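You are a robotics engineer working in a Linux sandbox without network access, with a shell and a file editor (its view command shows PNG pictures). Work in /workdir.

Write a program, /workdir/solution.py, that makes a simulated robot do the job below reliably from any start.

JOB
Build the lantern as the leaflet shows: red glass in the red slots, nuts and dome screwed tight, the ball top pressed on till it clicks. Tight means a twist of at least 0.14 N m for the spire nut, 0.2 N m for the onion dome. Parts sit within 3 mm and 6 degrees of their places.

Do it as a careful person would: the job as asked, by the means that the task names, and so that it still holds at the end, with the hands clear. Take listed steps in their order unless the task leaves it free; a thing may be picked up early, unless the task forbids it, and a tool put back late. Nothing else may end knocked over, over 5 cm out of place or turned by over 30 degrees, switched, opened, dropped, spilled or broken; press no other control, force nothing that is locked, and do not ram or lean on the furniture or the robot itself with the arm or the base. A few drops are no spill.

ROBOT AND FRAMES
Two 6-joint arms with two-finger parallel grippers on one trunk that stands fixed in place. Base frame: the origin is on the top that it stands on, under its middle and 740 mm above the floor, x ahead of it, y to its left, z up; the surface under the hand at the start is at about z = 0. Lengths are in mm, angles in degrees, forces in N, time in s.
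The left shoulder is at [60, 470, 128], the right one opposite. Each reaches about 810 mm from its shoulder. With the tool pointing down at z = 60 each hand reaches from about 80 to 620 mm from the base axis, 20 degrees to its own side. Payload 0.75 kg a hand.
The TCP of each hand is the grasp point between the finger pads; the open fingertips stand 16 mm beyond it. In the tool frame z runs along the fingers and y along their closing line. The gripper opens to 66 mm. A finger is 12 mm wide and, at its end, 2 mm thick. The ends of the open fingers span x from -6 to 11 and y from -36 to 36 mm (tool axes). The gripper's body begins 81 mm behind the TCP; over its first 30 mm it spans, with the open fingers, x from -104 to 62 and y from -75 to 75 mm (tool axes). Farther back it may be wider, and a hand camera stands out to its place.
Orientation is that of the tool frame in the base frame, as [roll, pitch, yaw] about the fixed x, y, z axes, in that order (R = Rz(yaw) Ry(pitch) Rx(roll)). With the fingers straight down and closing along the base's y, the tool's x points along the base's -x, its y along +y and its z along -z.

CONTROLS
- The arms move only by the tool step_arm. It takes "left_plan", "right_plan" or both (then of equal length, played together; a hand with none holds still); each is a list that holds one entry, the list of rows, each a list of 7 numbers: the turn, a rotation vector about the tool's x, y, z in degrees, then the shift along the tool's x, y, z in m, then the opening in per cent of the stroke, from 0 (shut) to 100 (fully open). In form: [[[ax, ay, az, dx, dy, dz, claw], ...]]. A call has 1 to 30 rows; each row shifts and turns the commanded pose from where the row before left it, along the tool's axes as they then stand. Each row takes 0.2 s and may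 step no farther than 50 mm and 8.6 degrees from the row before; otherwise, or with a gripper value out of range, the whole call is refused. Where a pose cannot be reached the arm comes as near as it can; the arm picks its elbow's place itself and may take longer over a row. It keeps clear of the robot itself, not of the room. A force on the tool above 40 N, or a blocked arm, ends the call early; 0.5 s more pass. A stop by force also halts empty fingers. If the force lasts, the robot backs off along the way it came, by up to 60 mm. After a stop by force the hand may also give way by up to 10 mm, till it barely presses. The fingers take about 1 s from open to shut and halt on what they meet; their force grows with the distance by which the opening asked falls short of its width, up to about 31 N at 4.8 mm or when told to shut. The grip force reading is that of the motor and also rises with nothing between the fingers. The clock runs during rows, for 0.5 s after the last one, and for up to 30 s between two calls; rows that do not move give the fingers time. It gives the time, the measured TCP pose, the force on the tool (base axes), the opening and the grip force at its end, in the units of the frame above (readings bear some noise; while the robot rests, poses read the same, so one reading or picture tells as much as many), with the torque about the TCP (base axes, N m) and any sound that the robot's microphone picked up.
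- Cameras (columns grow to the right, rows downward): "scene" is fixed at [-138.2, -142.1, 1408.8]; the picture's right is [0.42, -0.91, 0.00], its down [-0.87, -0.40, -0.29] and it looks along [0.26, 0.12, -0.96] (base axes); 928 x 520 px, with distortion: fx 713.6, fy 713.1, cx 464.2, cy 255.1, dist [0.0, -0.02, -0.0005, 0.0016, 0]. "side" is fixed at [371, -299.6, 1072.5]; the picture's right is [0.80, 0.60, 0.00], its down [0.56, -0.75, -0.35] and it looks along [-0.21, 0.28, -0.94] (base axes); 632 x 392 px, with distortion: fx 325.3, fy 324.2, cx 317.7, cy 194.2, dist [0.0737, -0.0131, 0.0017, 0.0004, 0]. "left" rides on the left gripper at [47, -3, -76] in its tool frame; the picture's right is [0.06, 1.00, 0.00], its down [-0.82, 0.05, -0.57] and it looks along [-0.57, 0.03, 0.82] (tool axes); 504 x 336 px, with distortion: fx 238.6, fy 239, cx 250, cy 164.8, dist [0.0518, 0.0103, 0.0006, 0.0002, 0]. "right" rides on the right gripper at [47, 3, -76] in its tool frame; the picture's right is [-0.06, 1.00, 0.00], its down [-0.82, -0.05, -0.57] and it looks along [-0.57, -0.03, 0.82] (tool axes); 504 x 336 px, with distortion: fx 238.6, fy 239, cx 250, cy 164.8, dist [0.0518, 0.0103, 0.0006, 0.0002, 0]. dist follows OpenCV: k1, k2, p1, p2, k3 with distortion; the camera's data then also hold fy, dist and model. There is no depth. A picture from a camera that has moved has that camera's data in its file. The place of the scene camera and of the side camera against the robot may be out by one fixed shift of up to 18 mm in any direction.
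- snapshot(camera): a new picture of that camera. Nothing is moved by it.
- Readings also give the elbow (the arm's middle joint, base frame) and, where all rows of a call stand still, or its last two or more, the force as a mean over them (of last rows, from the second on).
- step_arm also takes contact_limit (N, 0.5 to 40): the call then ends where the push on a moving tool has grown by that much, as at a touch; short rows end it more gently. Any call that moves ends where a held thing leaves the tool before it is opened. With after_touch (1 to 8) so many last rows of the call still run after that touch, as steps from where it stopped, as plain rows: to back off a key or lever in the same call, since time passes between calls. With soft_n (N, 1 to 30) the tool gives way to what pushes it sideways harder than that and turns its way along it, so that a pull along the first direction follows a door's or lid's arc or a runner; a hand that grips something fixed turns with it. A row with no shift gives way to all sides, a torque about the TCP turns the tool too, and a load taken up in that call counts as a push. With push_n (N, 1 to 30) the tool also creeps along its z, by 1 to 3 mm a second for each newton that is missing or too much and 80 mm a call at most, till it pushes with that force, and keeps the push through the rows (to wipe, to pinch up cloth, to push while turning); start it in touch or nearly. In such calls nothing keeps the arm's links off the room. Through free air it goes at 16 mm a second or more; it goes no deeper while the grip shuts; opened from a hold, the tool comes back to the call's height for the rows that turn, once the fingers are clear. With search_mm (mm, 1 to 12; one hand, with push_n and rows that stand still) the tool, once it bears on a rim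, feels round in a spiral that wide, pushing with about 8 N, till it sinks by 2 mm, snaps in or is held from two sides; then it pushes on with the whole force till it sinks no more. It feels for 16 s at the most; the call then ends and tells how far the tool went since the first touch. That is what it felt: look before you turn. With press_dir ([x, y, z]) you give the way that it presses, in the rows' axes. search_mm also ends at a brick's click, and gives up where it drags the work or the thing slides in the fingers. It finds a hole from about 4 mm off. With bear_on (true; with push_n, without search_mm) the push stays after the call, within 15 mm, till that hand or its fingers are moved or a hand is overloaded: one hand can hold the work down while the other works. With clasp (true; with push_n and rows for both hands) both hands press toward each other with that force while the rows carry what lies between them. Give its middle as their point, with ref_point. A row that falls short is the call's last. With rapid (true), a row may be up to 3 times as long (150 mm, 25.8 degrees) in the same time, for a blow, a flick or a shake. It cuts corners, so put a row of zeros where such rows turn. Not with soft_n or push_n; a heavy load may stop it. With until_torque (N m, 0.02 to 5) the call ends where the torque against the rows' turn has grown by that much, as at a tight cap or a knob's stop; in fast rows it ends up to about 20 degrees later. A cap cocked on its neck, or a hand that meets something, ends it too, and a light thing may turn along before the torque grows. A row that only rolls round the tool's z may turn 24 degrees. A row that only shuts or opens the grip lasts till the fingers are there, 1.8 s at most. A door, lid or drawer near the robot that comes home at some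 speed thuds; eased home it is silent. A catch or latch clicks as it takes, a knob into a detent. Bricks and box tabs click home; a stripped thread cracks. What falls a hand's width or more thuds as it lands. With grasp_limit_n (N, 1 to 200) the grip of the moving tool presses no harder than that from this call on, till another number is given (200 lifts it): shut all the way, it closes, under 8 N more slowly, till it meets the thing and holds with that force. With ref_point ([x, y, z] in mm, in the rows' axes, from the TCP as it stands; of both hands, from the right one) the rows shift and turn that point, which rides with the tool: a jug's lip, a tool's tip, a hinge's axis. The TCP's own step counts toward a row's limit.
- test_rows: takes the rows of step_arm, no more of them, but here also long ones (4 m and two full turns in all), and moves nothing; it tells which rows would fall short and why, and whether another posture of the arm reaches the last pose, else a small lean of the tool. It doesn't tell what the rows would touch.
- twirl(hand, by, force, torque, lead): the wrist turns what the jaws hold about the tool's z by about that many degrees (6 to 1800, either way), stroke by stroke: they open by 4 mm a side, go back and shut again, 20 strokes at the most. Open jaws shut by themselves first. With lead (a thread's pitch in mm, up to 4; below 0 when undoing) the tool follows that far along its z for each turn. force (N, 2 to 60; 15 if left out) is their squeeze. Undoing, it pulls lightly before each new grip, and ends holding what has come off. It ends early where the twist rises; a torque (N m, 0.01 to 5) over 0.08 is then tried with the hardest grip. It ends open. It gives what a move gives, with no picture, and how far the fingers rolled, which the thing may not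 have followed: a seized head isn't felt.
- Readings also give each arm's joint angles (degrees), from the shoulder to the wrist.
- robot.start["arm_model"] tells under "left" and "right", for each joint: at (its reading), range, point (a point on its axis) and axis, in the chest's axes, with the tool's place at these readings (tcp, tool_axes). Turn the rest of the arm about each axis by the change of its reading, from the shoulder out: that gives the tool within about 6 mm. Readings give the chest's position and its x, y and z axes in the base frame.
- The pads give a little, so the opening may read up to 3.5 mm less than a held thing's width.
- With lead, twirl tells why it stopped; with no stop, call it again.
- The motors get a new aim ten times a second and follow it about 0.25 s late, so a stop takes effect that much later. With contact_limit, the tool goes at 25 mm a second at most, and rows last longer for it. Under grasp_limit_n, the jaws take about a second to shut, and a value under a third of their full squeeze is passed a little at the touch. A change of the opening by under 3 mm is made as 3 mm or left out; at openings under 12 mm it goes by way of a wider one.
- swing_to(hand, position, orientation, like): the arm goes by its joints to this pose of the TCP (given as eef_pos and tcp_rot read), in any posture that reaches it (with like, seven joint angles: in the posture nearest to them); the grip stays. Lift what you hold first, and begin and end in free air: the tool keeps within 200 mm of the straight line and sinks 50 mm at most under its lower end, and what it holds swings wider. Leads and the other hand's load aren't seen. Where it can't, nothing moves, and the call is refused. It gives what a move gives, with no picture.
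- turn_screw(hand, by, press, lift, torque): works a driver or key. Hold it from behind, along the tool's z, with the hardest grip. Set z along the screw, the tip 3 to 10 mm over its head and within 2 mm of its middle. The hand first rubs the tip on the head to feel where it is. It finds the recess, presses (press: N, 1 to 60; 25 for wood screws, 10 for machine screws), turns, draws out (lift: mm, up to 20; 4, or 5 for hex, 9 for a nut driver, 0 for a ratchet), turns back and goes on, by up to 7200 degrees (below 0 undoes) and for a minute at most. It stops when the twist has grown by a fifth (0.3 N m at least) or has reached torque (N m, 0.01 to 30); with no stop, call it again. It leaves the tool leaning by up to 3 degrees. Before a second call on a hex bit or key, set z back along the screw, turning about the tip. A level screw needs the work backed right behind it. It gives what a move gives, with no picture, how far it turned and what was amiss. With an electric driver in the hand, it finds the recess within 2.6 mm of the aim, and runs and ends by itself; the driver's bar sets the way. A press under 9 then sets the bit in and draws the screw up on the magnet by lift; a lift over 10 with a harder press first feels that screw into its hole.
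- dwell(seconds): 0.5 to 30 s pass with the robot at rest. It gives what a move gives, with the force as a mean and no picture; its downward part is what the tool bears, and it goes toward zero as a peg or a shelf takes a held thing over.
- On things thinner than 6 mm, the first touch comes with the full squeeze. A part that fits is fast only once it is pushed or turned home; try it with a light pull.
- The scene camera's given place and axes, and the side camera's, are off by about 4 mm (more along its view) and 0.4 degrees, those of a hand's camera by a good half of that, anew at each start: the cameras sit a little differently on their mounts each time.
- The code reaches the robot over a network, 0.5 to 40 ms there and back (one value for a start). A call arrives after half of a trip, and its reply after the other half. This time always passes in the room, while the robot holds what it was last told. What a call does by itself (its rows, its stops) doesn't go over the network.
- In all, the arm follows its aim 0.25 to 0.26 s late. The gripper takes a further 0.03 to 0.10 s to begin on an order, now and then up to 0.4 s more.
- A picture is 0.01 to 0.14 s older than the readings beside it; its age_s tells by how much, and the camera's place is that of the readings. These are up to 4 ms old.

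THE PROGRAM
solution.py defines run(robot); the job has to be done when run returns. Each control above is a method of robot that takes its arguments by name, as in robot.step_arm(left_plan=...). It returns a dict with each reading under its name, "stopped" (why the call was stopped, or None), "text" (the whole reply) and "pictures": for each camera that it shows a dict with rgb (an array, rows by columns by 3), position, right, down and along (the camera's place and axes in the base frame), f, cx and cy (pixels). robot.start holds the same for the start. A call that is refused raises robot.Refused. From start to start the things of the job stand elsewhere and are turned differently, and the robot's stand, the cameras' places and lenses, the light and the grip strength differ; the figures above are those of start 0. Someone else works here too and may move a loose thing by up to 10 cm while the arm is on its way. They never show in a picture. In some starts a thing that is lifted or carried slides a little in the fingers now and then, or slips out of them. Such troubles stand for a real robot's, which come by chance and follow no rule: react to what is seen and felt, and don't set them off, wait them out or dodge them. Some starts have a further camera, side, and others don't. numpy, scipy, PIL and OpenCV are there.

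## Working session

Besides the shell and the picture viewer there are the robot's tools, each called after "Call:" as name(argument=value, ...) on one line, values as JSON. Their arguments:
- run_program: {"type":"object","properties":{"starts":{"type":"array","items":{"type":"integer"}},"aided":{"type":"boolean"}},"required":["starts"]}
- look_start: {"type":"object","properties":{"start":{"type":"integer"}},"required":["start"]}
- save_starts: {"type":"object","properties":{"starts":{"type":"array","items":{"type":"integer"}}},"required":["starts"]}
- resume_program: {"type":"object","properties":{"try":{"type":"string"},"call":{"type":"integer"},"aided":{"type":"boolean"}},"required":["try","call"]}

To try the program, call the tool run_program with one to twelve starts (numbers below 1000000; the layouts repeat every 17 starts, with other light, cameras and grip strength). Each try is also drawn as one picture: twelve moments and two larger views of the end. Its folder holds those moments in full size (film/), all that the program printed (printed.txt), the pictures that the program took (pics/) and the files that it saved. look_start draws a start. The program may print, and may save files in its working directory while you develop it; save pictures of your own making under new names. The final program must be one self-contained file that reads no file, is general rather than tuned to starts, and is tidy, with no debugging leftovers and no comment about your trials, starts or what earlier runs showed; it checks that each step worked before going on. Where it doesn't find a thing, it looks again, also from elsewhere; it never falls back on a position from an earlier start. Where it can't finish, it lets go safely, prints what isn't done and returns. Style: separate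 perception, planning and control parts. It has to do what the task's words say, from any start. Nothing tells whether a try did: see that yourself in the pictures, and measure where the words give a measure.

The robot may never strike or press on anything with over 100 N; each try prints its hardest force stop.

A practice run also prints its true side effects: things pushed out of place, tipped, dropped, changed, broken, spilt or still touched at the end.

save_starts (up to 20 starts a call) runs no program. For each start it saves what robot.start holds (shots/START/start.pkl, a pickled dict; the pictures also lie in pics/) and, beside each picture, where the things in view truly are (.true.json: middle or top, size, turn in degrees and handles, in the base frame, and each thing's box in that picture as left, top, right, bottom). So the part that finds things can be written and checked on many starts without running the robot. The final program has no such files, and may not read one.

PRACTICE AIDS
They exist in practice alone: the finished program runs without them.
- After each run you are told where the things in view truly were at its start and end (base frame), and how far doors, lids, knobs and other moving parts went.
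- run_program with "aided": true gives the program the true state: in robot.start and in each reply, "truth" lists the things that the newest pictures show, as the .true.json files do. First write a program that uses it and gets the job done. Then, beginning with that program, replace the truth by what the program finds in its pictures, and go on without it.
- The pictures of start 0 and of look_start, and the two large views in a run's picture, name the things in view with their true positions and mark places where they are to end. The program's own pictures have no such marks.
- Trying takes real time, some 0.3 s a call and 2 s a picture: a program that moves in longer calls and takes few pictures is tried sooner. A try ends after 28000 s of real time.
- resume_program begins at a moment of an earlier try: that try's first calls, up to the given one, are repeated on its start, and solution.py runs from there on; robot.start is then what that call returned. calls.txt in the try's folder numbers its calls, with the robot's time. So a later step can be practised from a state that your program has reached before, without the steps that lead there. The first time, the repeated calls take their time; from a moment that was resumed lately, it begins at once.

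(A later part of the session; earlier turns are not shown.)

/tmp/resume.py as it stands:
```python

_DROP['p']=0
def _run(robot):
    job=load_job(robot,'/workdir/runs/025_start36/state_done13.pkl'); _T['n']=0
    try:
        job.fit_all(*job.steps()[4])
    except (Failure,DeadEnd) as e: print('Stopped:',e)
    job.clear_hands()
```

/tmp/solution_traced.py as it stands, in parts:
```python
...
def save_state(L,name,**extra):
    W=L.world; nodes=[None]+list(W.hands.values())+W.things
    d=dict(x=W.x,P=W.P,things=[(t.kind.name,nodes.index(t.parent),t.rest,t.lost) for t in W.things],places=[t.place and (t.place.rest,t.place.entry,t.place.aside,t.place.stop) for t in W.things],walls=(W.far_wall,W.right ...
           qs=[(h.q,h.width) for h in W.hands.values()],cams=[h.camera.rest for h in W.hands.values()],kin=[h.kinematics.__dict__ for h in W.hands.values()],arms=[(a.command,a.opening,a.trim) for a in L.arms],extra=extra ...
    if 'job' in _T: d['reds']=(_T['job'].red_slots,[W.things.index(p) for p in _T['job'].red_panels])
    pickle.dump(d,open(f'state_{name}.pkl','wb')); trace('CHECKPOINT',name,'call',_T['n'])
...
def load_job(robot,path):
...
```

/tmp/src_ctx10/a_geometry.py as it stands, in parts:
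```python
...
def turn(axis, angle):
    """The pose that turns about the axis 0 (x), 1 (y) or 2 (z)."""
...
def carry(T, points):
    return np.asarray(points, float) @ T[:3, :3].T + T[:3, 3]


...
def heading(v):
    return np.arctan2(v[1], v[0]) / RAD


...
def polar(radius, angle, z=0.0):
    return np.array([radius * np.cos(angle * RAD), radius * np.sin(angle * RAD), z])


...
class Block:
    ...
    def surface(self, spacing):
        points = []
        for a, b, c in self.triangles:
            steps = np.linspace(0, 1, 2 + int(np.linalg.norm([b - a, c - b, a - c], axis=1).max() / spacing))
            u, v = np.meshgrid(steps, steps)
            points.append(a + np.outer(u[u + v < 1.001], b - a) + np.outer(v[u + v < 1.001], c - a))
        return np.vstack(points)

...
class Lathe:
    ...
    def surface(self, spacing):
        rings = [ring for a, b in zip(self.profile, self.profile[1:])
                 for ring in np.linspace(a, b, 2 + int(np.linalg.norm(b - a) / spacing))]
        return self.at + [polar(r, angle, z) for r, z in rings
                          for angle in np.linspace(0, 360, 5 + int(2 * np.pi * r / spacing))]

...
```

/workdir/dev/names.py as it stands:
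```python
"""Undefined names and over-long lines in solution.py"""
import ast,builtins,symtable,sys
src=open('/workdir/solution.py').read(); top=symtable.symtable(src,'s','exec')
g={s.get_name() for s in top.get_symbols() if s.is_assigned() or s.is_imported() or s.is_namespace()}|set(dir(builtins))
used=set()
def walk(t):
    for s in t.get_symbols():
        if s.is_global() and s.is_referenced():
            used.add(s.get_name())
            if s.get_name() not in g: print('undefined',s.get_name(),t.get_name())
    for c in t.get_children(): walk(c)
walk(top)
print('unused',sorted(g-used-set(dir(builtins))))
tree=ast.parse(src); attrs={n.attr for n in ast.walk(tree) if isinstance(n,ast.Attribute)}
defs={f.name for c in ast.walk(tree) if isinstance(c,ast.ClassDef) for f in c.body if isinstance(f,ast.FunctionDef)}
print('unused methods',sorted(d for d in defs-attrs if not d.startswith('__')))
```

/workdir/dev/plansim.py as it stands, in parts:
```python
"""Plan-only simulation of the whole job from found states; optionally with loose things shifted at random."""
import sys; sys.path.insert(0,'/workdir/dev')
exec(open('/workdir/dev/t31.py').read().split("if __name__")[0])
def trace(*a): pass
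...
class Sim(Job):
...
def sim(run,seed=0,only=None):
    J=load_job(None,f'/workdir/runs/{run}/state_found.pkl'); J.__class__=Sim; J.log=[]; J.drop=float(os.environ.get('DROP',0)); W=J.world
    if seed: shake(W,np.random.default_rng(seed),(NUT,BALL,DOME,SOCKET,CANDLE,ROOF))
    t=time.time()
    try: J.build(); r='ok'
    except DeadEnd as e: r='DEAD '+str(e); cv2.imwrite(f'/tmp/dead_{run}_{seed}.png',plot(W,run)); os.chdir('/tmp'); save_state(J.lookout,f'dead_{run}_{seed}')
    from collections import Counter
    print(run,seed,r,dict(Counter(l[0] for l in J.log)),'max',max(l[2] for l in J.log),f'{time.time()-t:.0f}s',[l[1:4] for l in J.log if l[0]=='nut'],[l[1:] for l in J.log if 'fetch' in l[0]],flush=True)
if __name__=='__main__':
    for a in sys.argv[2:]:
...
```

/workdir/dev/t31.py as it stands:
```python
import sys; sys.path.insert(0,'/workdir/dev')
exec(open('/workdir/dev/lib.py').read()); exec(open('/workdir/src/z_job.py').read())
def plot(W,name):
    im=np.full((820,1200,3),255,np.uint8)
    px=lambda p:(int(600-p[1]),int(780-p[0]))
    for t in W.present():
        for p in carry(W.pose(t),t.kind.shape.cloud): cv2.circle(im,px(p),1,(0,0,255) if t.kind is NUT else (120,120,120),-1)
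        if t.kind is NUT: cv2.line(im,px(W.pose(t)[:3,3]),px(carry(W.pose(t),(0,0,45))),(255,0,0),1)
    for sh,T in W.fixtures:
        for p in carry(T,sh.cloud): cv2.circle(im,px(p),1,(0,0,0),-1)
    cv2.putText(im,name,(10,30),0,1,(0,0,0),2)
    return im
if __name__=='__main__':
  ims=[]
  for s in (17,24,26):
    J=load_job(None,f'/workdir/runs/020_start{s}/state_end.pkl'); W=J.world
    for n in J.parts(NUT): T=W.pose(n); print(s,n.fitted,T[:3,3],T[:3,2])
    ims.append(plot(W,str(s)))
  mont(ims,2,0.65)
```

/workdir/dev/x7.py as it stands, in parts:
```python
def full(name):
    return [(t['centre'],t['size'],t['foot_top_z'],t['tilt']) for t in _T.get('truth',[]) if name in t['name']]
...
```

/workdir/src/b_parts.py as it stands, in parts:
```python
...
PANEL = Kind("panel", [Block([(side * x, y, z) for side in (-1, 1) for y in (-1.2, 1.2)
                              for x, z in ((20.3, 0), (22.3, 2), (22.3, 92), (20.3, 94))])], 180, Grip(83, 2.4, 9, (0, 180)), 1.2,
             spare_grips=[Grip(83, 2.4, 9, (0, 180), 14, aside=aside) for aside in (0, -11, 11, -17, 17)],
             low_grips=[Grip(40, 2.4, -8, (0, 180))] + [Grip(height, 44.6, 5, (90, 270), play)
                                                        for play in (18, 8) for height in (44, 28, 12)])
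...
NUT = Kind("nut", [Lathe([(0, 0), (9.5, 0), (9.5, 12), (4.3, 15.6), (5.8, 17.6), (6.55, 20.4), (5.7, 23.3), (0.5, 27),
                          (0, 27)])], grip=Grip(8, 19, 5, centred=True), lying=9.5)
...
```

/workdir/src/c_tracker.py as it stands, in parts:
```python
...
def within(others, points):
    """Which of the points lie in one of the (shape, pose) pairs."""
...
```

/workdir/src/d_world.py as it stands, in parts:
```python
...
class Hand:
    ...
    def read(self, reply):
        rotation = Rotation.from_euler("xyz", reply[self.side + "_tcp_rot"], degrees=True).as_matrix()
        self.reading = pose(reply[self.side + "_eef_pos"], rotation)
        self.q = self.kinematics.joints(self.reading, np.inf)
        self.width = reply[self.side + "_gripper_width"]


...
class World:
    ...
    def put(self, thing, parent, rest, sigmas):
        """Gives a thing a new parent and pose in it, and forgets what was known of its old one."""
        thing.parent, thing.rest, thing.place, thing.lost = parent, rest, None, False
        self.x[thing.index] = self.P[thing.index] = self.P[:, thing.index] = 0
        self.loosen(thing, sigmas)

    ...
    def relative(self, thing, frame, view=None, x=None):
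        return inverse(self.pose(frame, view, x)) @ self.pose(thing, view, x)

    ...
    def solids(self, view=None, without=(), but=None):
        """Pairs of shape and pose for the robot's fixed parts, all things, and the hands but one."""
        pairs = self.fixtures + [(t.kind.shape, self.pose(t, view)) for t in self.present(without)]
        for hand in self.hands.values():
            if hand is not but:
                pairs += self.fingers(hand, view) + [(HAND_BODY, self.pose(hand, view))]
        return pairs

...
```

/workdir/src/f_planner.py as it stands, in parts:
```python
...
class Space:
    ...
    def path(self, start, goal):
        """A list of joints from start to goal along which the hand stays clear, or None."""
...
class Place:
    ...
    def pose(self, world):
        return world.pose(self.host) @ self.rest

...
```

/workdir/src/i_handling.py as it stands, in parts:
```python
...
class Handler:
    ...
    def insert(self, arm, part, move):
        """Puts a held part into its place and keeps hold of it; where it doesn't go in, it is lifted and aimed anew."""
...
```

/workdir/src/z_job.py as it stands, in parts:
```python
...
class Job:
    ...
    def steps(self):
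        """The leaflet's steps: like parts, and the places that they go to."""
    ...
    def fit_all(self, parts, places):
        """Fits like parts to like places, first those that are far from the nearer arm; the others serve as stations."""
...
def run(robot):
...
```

```bash
cd /workdir && export OMP_NUM_THREADS=1 && cat > dev/dropsim.py <<'E'
"""Plan-only: one long part falls near its rack and settles on the relief; can it be brought to its place?"""
import sys; sys.path.insert(0,'/workdir/dev')
exec(open('/workdir/dev/plansim.py').read().split("if __name__")[0])
def relief(W,part,c):
    g=np.dstack(np.meshgrid(*[np.arange(-70,71,1.0)]*2,indexing='ij'))+c[:2]; H=np.zeros(g.shape[:2]); S=W.solids(without=[part])
    S=[(s,T) for s,T in S if np.linalg.norm(carry(T,s.centre)-np.r_[c[:2],0])<s.radius+130]
    for z in (4,8,11.9,15.9,21.9,25.9,31.9,50,80): H[within(S,np.c_[g.reshape(-1,2),np.full(H.size,z)]).reshape(H.shape)]=z+.1 if z<40 else 200
    return H
def settle_part(W,part,c,yaw):
    H=relief(W,part,c); sh=part.kind.shape
    pts=(np.array([(x,-1.2,z) for x in np.linspace(-22,22,23) for z in np.linspace(0,94,48)]) if part.kind is PANEL else np.vstack([s.surface(1.5) for s in sh.solids]))-sh.centre
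    best=(np.inf,None)
    for pitch in np.arange(-40,41,2.5):
        for roll in (np.arange(-45,46,2.5) if part.kind is PANEL else [0]):
            R=turn(2,yaw)@turn(1,90+pitch)@turn(2,90+roll); p=carry(R,pts); ij=(p[:,:2]+70).round().astype(int)
            z=(H[ij[:,0],ij[:,1]]-p[:,2]).max()
            if z<best[0]-0.01: best=(z,pose((*c[:2],z))@R@pose(-sh.centre))
    return best
class Sim2(Sim):
    def carry_out(self,part,move,goal):
        W=self.world
        if isinstance(move,Drag):
            c=carry(W.pose(part),part.kind.shape.centre)+0.85*move.shift; z,T=settle_part(W,part,c,heading(W.pose(part)[:,2]))
            W.put(part,None,T if z<100 else move.seat,np.zeros(6)); self.log.append(('drag',move.hand.side[0],0,int(np.linalg.norm(move.shift)))); return
        if part.kind.is_long and part.parent in self.racks:
            self.count-=1
            if self.count==0:
                for _ in range(100):
                    c=W.pose(part)[:3,3]*(1,1,0)+polar(self.rng.uniform(10,90),self.rng.uniform(0,360)); z,T=settle_part(W,part,c,self.rng.uniform(0,360))
                    if z<42: break
                W.put(part,None,T,np.zeros(6)); self.fell=(part.kind.name,c[:2].round(),round(z),round(np.ptp(carry(T,part.kind.shape.cloud)[:,2]))); self.mark=len(self.log); self.victim=part; return
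        Sim.carry_out(self,part,move,goal)
def sim2(run,seed):
    J=load_job(None,f'/workdir/runs/{run}/state_found.pkl'); J.__class__=Sim2; J.log=[]; W=J.world
    J.rng=np.random.default_rng(seed*1000+int(run.split('start')[1])); J.count=J.rng.integers(1,13); n=J.count; t=time.time(); st=J.steps()
    for n_ in J.parts(NUT):
        if np.linalg.norm(W.relative(n_,J.base)[:2,3])<150: n_.lost=True
    try:
        for parts,places in st[:5]:
            J.fit_all(parts,places)
            if getattr(J,'victim',None) and J.victim.fitted: break
        r='ok'
    except DeadEnd as e: r='DEAD '+str(e); cv2.imwrite(f'/tmp/dead_{run}_{seed}.png',plot(W,run)); os.chdir('/tmp'); save_state(J.lookout,f'dead_{run}_{seed}')
    _p(run,seed,n,r,J.fell,f'{time.time()-t:.0f}s',[(l[0],l[1]) for l in J.log[J.mark:] if 'fetch' in l[0] or 'drag' in l[0] or l[-1] is False],flush=True)
_p=print
def print(*a,**k): pass
if __name__=='__main__':
    for seed in eval(sys.argv[1]):
        for a in sys.argv[2:]: sim2(a,seed)
E
R="025_start31 025_start32 025_start33 025_start34 025_start35 025_start36 025_start37 025_start38 025_start39 025_start40 025_start41 025_start43 020_start25 020_start27 020_start28 020_start29 020_start30"
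timeout 570 python3 dev/dropsim.py '[1,2,3]' $R > /tmp/d1.txt 2>&1 & timeout 570 python3 dev/dropsim.py '[4,5,6]' $R > /tmp/d2.txt 2>&1; wait; cat /tmp/d1.txt /tmp/d2.txt | cut -c1-200
```

```text
Traceback (most recent call last):
  File "/workdir/dev/dropsim.py", line 3, in <module>
    exec(open('/workdir/dev/plansim.py').read().split("if __name__")[0])
    ~~~~^^^^^^^^^^^^^^^^^^^^^^^^^^^^^^^^^^^^^^^^^^^^^^^^^^^^^^^^^^^^^^^^
  File "<string>", line 3
    exec(open('/workdir/dev/t31.py').read().split("
                                                  ^
SyntaxError: unterminated string literal (detected at line 3)
Traceback (most recent call last):
  File "/workdir/dev/dropsim.py", line 3, in <module>
    exec(open('/workdir/dev/plansim.py').read().split("if __name__")[0])
    ~~~~^^^^^^^^^^^^^^^^^^^^^^^^^^^^^^^^^^^^^^^^^^^^^^^^^^^^^^^^^^^^^^^^
  File "<string>", line 3
    exec(open('/workdir/dev/t31.py').read().split("
                                                  ^
SyntaxError: unterminated string literal (detected at line 3)
```

```bash
cd /workdir; ls; wc -l src/*.py; ls dev; cat dev/final.py; cat dev/build.py; cat dev/mkresume.py
```

```text
dev
pics
runs
shots
solution.py
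src
start0
   255 src/a_geometry.py
   129 src/b_parts.py
   202 src/c_tracker.py
   265 src/d_world.py
   304 src/e_search.py
   468 src/f_planner.py
   211 src/g_control.py
   303 src/h_lookout.py
   274 src/i_handling.py
   129 src/j_fastening.py
   207 src/z_job.py
  2747 total
an1.py
an2.py
ba0.py
build.py
drop.py
dropsim.py
ed.py
fake.py
final.py
kin0.py
lib.py
mkresume.py
mont.py
names.py
plansim.py
state.py
t1.py
t10.py
t11.py
t12.py
t13.py
t14.py
t15.py
t16.py
t17.py
t18.py
t19.py
t2.py
t20.py
t21.py
t22.py
t23.py
t24.py
t25.py
t26.py
t27.py
t28.py
t29.py
t3.py
t30.py
t31.py
t32.py
t33.py
t34.py
t35.py
t36.py
t37.py
t38.py
t39.py
t4.py
t40.py
t41.py
t42.py
t43.py
t44.py
t45.py
t46.py
t47.py
t48.py
t49.py
t5.py
t50.py
t51.py
t52.py
t53.py
t6.py
t7.py
t8.py
t9.py
top.py
top2.py
tr.sh
trace.py
x1.py
x2.py
x3.py
x4.py
x5.py
x6.py
x7.py
xc.py
zoom.py
"""Builds the self-contained solution.py: the sources without tracing and resume helpers."""
import ast,glob,re
text='\n'.join(open(f).read().rstrip('\n')+'\n' for f in sorted(glob.glob('/workdir/src/[a-z]_*.py')))
lines=text.split('\n'); drop=set()
for n in ast.walk(ast.parse(text)):
    if isinstance(n,ast.Expr) and isinstance(n.value,ast.Call) and isinstance(n.value.func,ast.Name) and n.value.func.id.startswith('trace'):
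        drop|=set(range(n.lineno-1,n.end_lineno))
text='\n'.join(l for i,l in enumerate(lines) if i not in drop)
open('/workdir/solution.py','w').write(text)
tree=ast.parse(text)
for f in ast.walk(tree):
    if isinstance(f,ast.FunctionDef):
        st={n.id for n in ast.walk(f) if isinstance(n,ast.Name) and isinstance(n.ctx,ast.Store)}|{a.arg for a in f.args.args}
        ld={n.id for n in ast.walk(f) if isinstance(n,ast.Name) and isinstance(n.ctx,ast.Load)}
        if st-ld-{'_','self'}: print('unused in',f.name,st-ld-{'_','self'})
print(len(text.split('\n')),'lines; longest',max(map(len,text.split('\n'))),'trace' in text)
import glob,sys
files=sorted(glob.glob('/workdir/src/[a-y]_*.py'))+[sys.argv[1] if len(sys.argv)>1 else '/workdir/src/z_job.py']
for extra in sys.argv[2:]: files.append(extra)
open('/workdir/solution.py','w').write('\n'.join(open(f).read().rstrip('\n')+'\n' for f in files))
"""python3 dev/mkresume.py RUN STATE [python statements for the hook]: builds solution.py to go on from a checkpoint."""
import sys,pickle,subprocess
run,st=sys.argv[1:3]; path=f'/workdir/runs/{run}/state_{st}.pkl'
open('/tmp/resume.py','w').write(f'''
{sys.argv[3] if len(sys.argv)>3 else ""}
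def _run(robot):
    job=load_job(robot,{path!r}); _T['n']=0
    try:
        {sys.argv[4] if len(sys.argv)>4 else "job.build()"}
    except (Failure,DeadEnd) as e: print('Stopped:',e)
    job.clear_hands()
''')
subprocess.run(['python3','dev/build.py','src/z_job.py','dev/state.py','dev/trace.py','dev/drop.py','/tmp/resume.py']); print('call',pickle.load(open(path,'rb'))['n'])
```

```bash
cd /workdir; cat src/z_job.py
```

```text
# ======================================================================================
# The job
# ======================================================================================

class Job:
    """The steps of the leaflet, and what to do when one of them goes wrong."""

    TRIES = 12

    def __init__(self, robot):
        self.lookout = Lookout(robot)
        self.world = self.lookout.world
        self.handler = Handler(self.lookout)
        self.fastener = Fastener(self.handler)
        self.base, self.leaflet = self.world.add(BASE), self.world.add(LEAFLET)
        self.racks = [self.world.add(COLUMN_RACK), self.world.add(PANEL_RACK)]
        for rack, kind, yaw, entry, sigmas in zip(self.racks, (COLUMN, PANEL), (0, 60), (PEG, 10),
                                                  ((1, 1, 0.2, 0.5, 0.5, 0), (1, 0.5, 0.3, 2.5, 0.3, 0.2))):
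            for k in range(6):
                part = self.world.add(kind)
                self.world.put(part, rack, rack_place(k, yaw), sigmas)
                part.place = Place(rack, part.rest, entry)
        for kind in (ROOF, SOCKET, CANDLE, DOME, BALL, NUT, NUT, NUT):
            self.world.add(kind)
        self.red_slots, self.red_panels = [], []

    def parts(self, kind):
        return [thing for thing in self.world.things if thing.kind is kind]

    def survey(self):
        """Calibrates the hands on the base, finds everything and tells the colours."""
        lookout, world = self.lookout, self.world
        views, close = lookout.find_first(self.base, self.leaflet)
        world.far_wall, world.right_wall, world.left_edge = table_edges(world, views)
        self.red_slots = red_slots(world, close, self.base)
        lookout.find(lookout.discover(views + close))
        self.red_panels = red_panels(world, views + close, self.parts(PANEL))
        trace_survey(self)

    def steps(self):
        """The leaflet's steps: like parts, and the places that they go to."""
        base, (roof,), (dome,) = self.base, self.parts(ROOF), self.parts(DOME)
        rods = [Place(base, rod_place(k, PLATE_TOP), (SHORT_ROD if k % 2 else LONG_ROD) - PLATE_TOP) for k in range(6)]
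        slots = [Place(base, slot_place(k), SLOT_TOP - PLATE_TOP, polar(12, 60 * k + 30)) for k in range(6)]
        return [
            (self.parts(SOCKET), [Place(base, planar(0, 0, 0, PLATE_TOP), 6)]),
            (self.parts(CANDLE), [Place(base, planar(0, 0, 0, PLATE_TOP + 11), 17)]),
            (self.parts(COLUMN), rods),
            (self.red_panels, [slots[k] for k in self.red_slots]),
            ([p for p in self.parts(PANEL) if p not in self.red_panels], [slots[k] for k in range(6) if k not in self.red_slots]),
            ([roof], [Place(base, planar(0, 0, 0, COLUMN_TOP), LONG_ROD - COLUMN_TOP)]),
            (self.parts(NUT), [Place(base, rod_place(k, ROOF_TOP), LONG_ROD - ROOF_TOP, stop=5.2) for k in (0, 2, 4)]),
            ([dome], [Place(roof, planar(0, 0, 0, DOME_SEAT), NECK_TOP - DOME_SEAT, stop=2.3)]),
            (self.parts(BALL), [Place(dome, planar(0, 0, 0, SHOULDER), SPIKE_TOP - SHOULDER, stop=1.3)]),
        ]

    def build(self):
        steps = self.steps()
        nuts, rods = next(step for step in steps if step[0][0].kind is NUT)
        for parts, places in steps:
            if parts[0].kind is COLUMN:
                self.stand_up([nut for nut in nuts if np.linalg.norm(self.world.relative(nut, self.base)[:2, 3]) < 150], rods[0])
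            if parts[0].kind is ROOF:
                self.stand_up(nuts, rods[0])
            self.fit_all(parts, places)

    def stand_up(self, nuts, goal):
        """Stands nuts up before the lantern takes the room for it; those that can't be reached yet have to wait."""
        for nut in nuts:
            try:
                self.work_on(nut, goal, [], lambda: not nut.lost and is_upright(self.world.pose(nut)))
            except NoRoute as failure:
                print(failure)

    def fit_all(self, parts, places):
        """Fits like parts to like places, first those that are far from the nearer arm; the others serve as stations."""
        def distance(T, hand):
            return np.linalg.norm(T[:3, 3] - hand.kinematics.shoulder)

        near, far = sorted(self.world.hands.values(), key=lambda hand: sum(distance(self.world.pose(p), hand) for p in parts))
        free = sorted(places, key=lambda place: -distance(place.pose(self.world), near))
        while free:
            loose = sorted((part for part in parts if not part.fitted), key=lambda part: distance(self.world.pose(part), far))
            held = [part for part in loose if isinstance(part.parent, Hand)]
            for goal, part in itertools.product(free, held or loose):
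                try:
                    self.work_on(part, goal, [place for place in free if place is not goal], lambda: part.fitted)
                except NoRoute as failure:
                    print(failure)
                    if part.place not in free:
                        continue
                    part.fitted = True
                free.remove(part.place)
                trace_done(self, part)
                break
            else:
                raise DeadEnd(f"no {parts[0].kind.name} can be brought to its place")

    def plan(self, part, goal, others):
        move = plan_next(self.world, part, goal, others)
        if move is None:
            raise NoRoute(f"no arm can bring this {part.kind.name} to that place")
        trace("move", part.kind.name, move.hand.side, move.cost, "tilt", np.arctan2(np.hypot(*move.hold[:2, 2]), -move.hold[2, 2]) / RAD, "grip", move.grip.height, move.grip.width, move.grip.beyond, "direct", move.place is goal, (self.world.pose(move.place.host) @ move.seat)[:3, 3])
        return move

    def work_on(self, part, goal, others, done):
        """Moves a part on towards its goal till done() holds, recovering from what goes wrong."""
        move, source, trouble = None, part.place, None
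        for _ in range(self.TRIES):
            try:
                if trouble:
                    self.recover(part, move, source, trouble)
                trouble = None
                if done():
                    return
                if part.place is not goal and (part.place or not isinstance(part.parent, Hand)):
                    move, source = self.plan(part, goal, others), part.place
                self.carry_out(part, move, goal)
            except Failure as failure:
                print(f"Trouble: {failure}.")
                trace_trouble(self, part, failure)
                trouble = failure
        raise DeadEnd(f"the {part.kind.name} can't be fitted")

    def carry_out(self, part, move, goal):
        """Does what is left to do of a move."""
        handler = self.handler
        arm = self.lookout.use(handler.arm_of(move.hand))
        if isinstance(move, Drag):
            handler.drag(arm, part, move)
            return
        if part.place is not move.place:
            if part.parent is not arm.hand:
                handler.take(arm, part, move)
            if move.place.holder:
                handler.offer(arm, part, move)
                return
            handler.insert(arm, part, move)
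            handler.note_placed(part, move)
            if not move.place.stop:
                handler.let_go(arm, part)
                handler.check_placed(arm, part)
        if move.place.stop:
            self.fastener.fasten(arm, part, move)
        part.fitted = move.place is goal

    def recover(self, part, move, source, failure):
        """Draws the hand back and finds out where things are; a part may have stayed on or fallen onto one of its places."""
        arm, foot = self.handler.arm_of(move.hand), self.world.pose(part)[:3, 3]
        missing = failure.thing if isinstance(failure, Missing) else None
        in_hand = isinstance(part.parent, Hand)
        held = in_hand and self.handler.holds(self.handler.arm_of(part.parent), part.grip)
        near = [place for place in (move.place, source)
                if place and place.host and np.hypot(*(place.pose(self.world)[:2, 3] - foot[:2])) < 25]
        if arm.opening == 0 and not (held and part.parent is arm.hand):
            arm.release(move.grip)
        arm.rise(max([HOVER] + [place.pose(self.world)[2, 3] + place.entry + 25 - foot[2] for place in near if held]))
        if not held and (in_hand or missing is part):
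            self.find_part(part, near)
        elif missing not in (None, part) and not self.lookout.confirm(missing):
            self.lookout.find([self.world.lose(missing)])
        elif missing is None and not held:
            self.lookout.look_round(foot)
        self.lookout.find()

    def find_part(self, part, places):
        """Looks for a part on some places, whose rack may have been moved, and then on the table."""
        world, lookout, last = self.world, self.lookout, self.world.pose(part)
        for place in places:
            world.lose(part)
            root = root_of(place.host)
            moved = root is not self.base and not lookout.confirm(root)
            views = None if moved else lookout.views_of(part.kind.shape, place.pose(world))
            world.put(part, place.host, lifted(place.rest, place.stop / 2), (1, 1, 2, 1, 1, 0.5))
            if moved:
                lookout.find([world.lose(root)])
            if lookout.confirm(part, views):
                part.place = place
                return
        world.put(part, None, last, np.zeros(6))
        lookout.find([world.lose(part)])

    def clear_hands(self):
        """Sets down whatever is still held, and parks the arms."""
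        for arm in self.lookout.arms:
            for part in self.world.children(arm.hand):
                self.handler.set_down(self.lookout.use(arm), part)
            if arm.opening == 0:
                arm.release(PANEL.grip)
                arm.rise(HOVER)
        for arm in self.lookout.arms:
            self.lookout.park(arm)

    def undone(self):
        return [thing.kind.name for thing in self.world.things if thing.kind.grip and not thing.fitted]


def run(robot):
    job = Job(robot)
    for stage in ((job.survey, job.build), (job.clear_hands,)):
        try:
            for step in stage:
                step()
        except (Failure, DeadEnd, robot.Refused) as failure:
            print(f"Stopped: {failure}.")
    print("Not fitted: " + ", ".join(job.undone()) if job.undone() else "The lantern is built.")
```

```bash
cd /workdir; export OMP_NUM_THREADS=1 OPENBLAS_NUM_THREADS=1; python3 dev/final.py; python3 dev/names.py; python3 -c "import ast;ast.parse(open('solution.py').read())"; cp solution.py /tmp/solution_clean_ctx12.py; cp -r src /tmp/src_ctx12
```

```text
2726 lines; longest 134 False
unused ['finger_solids', 'run']
unused methods []
```

Call:
run_program(starts=[44,45])

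```text
start 44: the program ran to its end; ended at 1490 s after 1137 calls; force stops 0; side effects: none; picture: runs/028_start44/film.png
truly, at the start (base frame, mm): lantern base middle [267.0, -23.0, 63.0], turned -92.0 degrees; candle socket middle [102.0, -137.0, 14.0], turned 112.0 degrees; short candle middle [474.0, -49.0, 29.0], turned 92.0 degrees; lantern column middle [255.0, 381.0, 60.0], turned -93.0 degrees; pierced brass panel middle [400.0, 298.0, 59.0], turned -29.0 degrees; lantern column middle [253.0, 331.0, 60.0], turned -93.0 degrees; red glass panel middle [403.0, 148.0, 59.0], turned -29.0 degrees; lantern column middle [250.0, 281.0, 60.0], turned -93.0 degrees; pierced brass panel middle [401.0, 248.0, 59.0], turned -29.0 degrees; lantern column middle [248.0, 231.0, 60.0], turned -93.0 degrees; red glass panel middle [404.0, 98.0, 59.0], turned -29.0 degrees; lantern column middle [246.0, 181.0, 60.0], turned -93.0 degrees; pierced brass panel middle [402.0, 198.0, 59.0], turned -29.0 degrees; lantern column middle [244.0, 131.0, 60.0], turned -93.0 degrees; red glass panel middle [405.0, 48.0, 59.0], turned -29.0 degrees; lantern roof middle [267.0, -448.0, 14.0], turned 1.0 degrees
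truly, at the end (base frame, mm): lantern base middle [263.0, -28.0, 63.0], turned -94.0 degrees; candle socket middle [263.0, -28.0, 30.0], turned 95.0 degrees; short candle middle [263.0, -28.0, 57.0], turned 105.0 degrees; lantern column middle [267.0, 35.0, 64.0], turned -138.0 degrees; pierced brass panel middle [293.0, 17.0, 63.0], turned -34.0 degrees; lantern column middle [212.0, 6.0, 64.0], turned -140.0 degrees; red glass panel middle [240.0, 21.0, 63.0], turned 26.0 degrees; lantern column middle [319.0, 0.0, 64.0], turned -109.0 degrees; pierced brass panel middle [210.0, -26.0, 63.0], turned -94.0 degrees; lantern column middle [208.0, -56.0, 64.0], turned -120.0 degrees; red glass panel middle [324.0, -34.0, 63.0], turned -76.0 degrees; lantern column middle [315.0, -63.0, 64.0], turned -82.0 degrees; pierced brass panel middle [288.0, -75.0, 63.0], turned -154.0 degrees; lantern column middle [260.0, -90.0, 64.0], turned -109.0 degrees; red glass panel middle [234.0, -73.0, 63.0], turned -34.0 degrees; lantern roof middle [264.0, -27.0, 126.0], turned 26.0 degrees
Trouble: the nut is not where it was put.
no arm can bring this nut to that place
no arm can bring this nut to that place
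no arm can bring this nut to that place
The lantern is built.

start 45: the program ran to its end; ended at 1511 s after 1254 calls; force stops 0; side effects: none; picture: runs/028_start45/film.png
truly, at the start (base frame, mm): lantern base middle [276.0, -49.0, 63.0], turned -82.0 degrees; candle socket middle [132.0, -223.0, 14.0], turned -175.0 degrees; short candle middle [436.0, -57.0, 29.0], turned 57.0 degrees; lantern column middle [181.0, 404.0, 60.0], turned -84.0 degrees; pierced brass panel middle [324.0, 408.0, 59.0], turned -31.0 degrees; lantern column middle [186.0, 354.0, 60.0], turned -84.0 degrees; red glass panel middle [322.0, 258.0, 59.0], turned -31.0 degrees; lantern column middle [191.0, 304.0, 60.0], turned -84.0 degrees; pierced brass panel middle [323.0, 358.0, 59.0], turned -31.0 degrees; lantern column middle [196.0, 254.0, 60.0], turned -84.0 degrees; red glass panel middle [322.0, 208.0, 59.0], turned -31.0 degrees; lantern column middle [201.0, 205.0, 60.0], turned -84.0 degrees; pierced brass panel middle [323.0, 308.0, 59.0], turned -31.0 degrees; lantern column middle [206.0, 155.0, 60.0], turned -84.0 degrees; red glass panel middle [321.0, 158.0, 59.0], turned -31.0 degrees; lantern roof middle [264.0, -408.0, 14.0], turned 56.0 degrees
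truly, at the end (base frame, mm): lantern base middle [266.0, -64.0, 63.0], turned -83.0 degrees; candle socket middle [266.0, -64.0, 30.0], turned -167.0 degrees; short candle middle [266.0, -64.0, 57.0], turned 81.0 degrees; lantern column middle [258.0, -3.0, 64.0], turned -20.0 degrees; pierced brass panel middle [287.0, -15.0, 63.0], turned -23.0 degrees; lantern column middle [209.0, -40.0, 64.0], turned -120.0 degrees; red glass panel middle [233.0, -22.0, 63.0], turned -143.0 degrees; lantern column middle [315.0, -28.0, 64.0], turned -98.0 degrees; pierced brass panel middle [210.0, -72.0, 63.0], turned -83.0 degrees; lantern column middle [217.0, -102.0, 64.0], turned -101.0 degrees; red glass panel middle [320.0, -59.0, 63.0], turned -83.0 degrees; lantern column middle [323.0, -89.0, 64.0], turned -96.0 degrees; pierced brass panel middle [296.0, -106.0, 63.0], turned -143.0 degrees; lantern column middle [274.0, -126.0, 64.0], turned -113.0 degrees; red glass panel middle [246.0, -111.0, 63.0], turned 157.0 degrees; lantern roof middle [265.0, -65.0, 126.0], turned 157.0 degrees
The left arm stopped: stopped in row 4 (left hand): the held thing left the tool; the commanded pose is now the measured one
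Trouble: the column is not in the left hand.
The left arm stopped: stopped in row 4 (left hand): the held thing left the tool; the commanded pose is now the measured one
Trouble: the column is not in the left hand.
The lantern is built.
```

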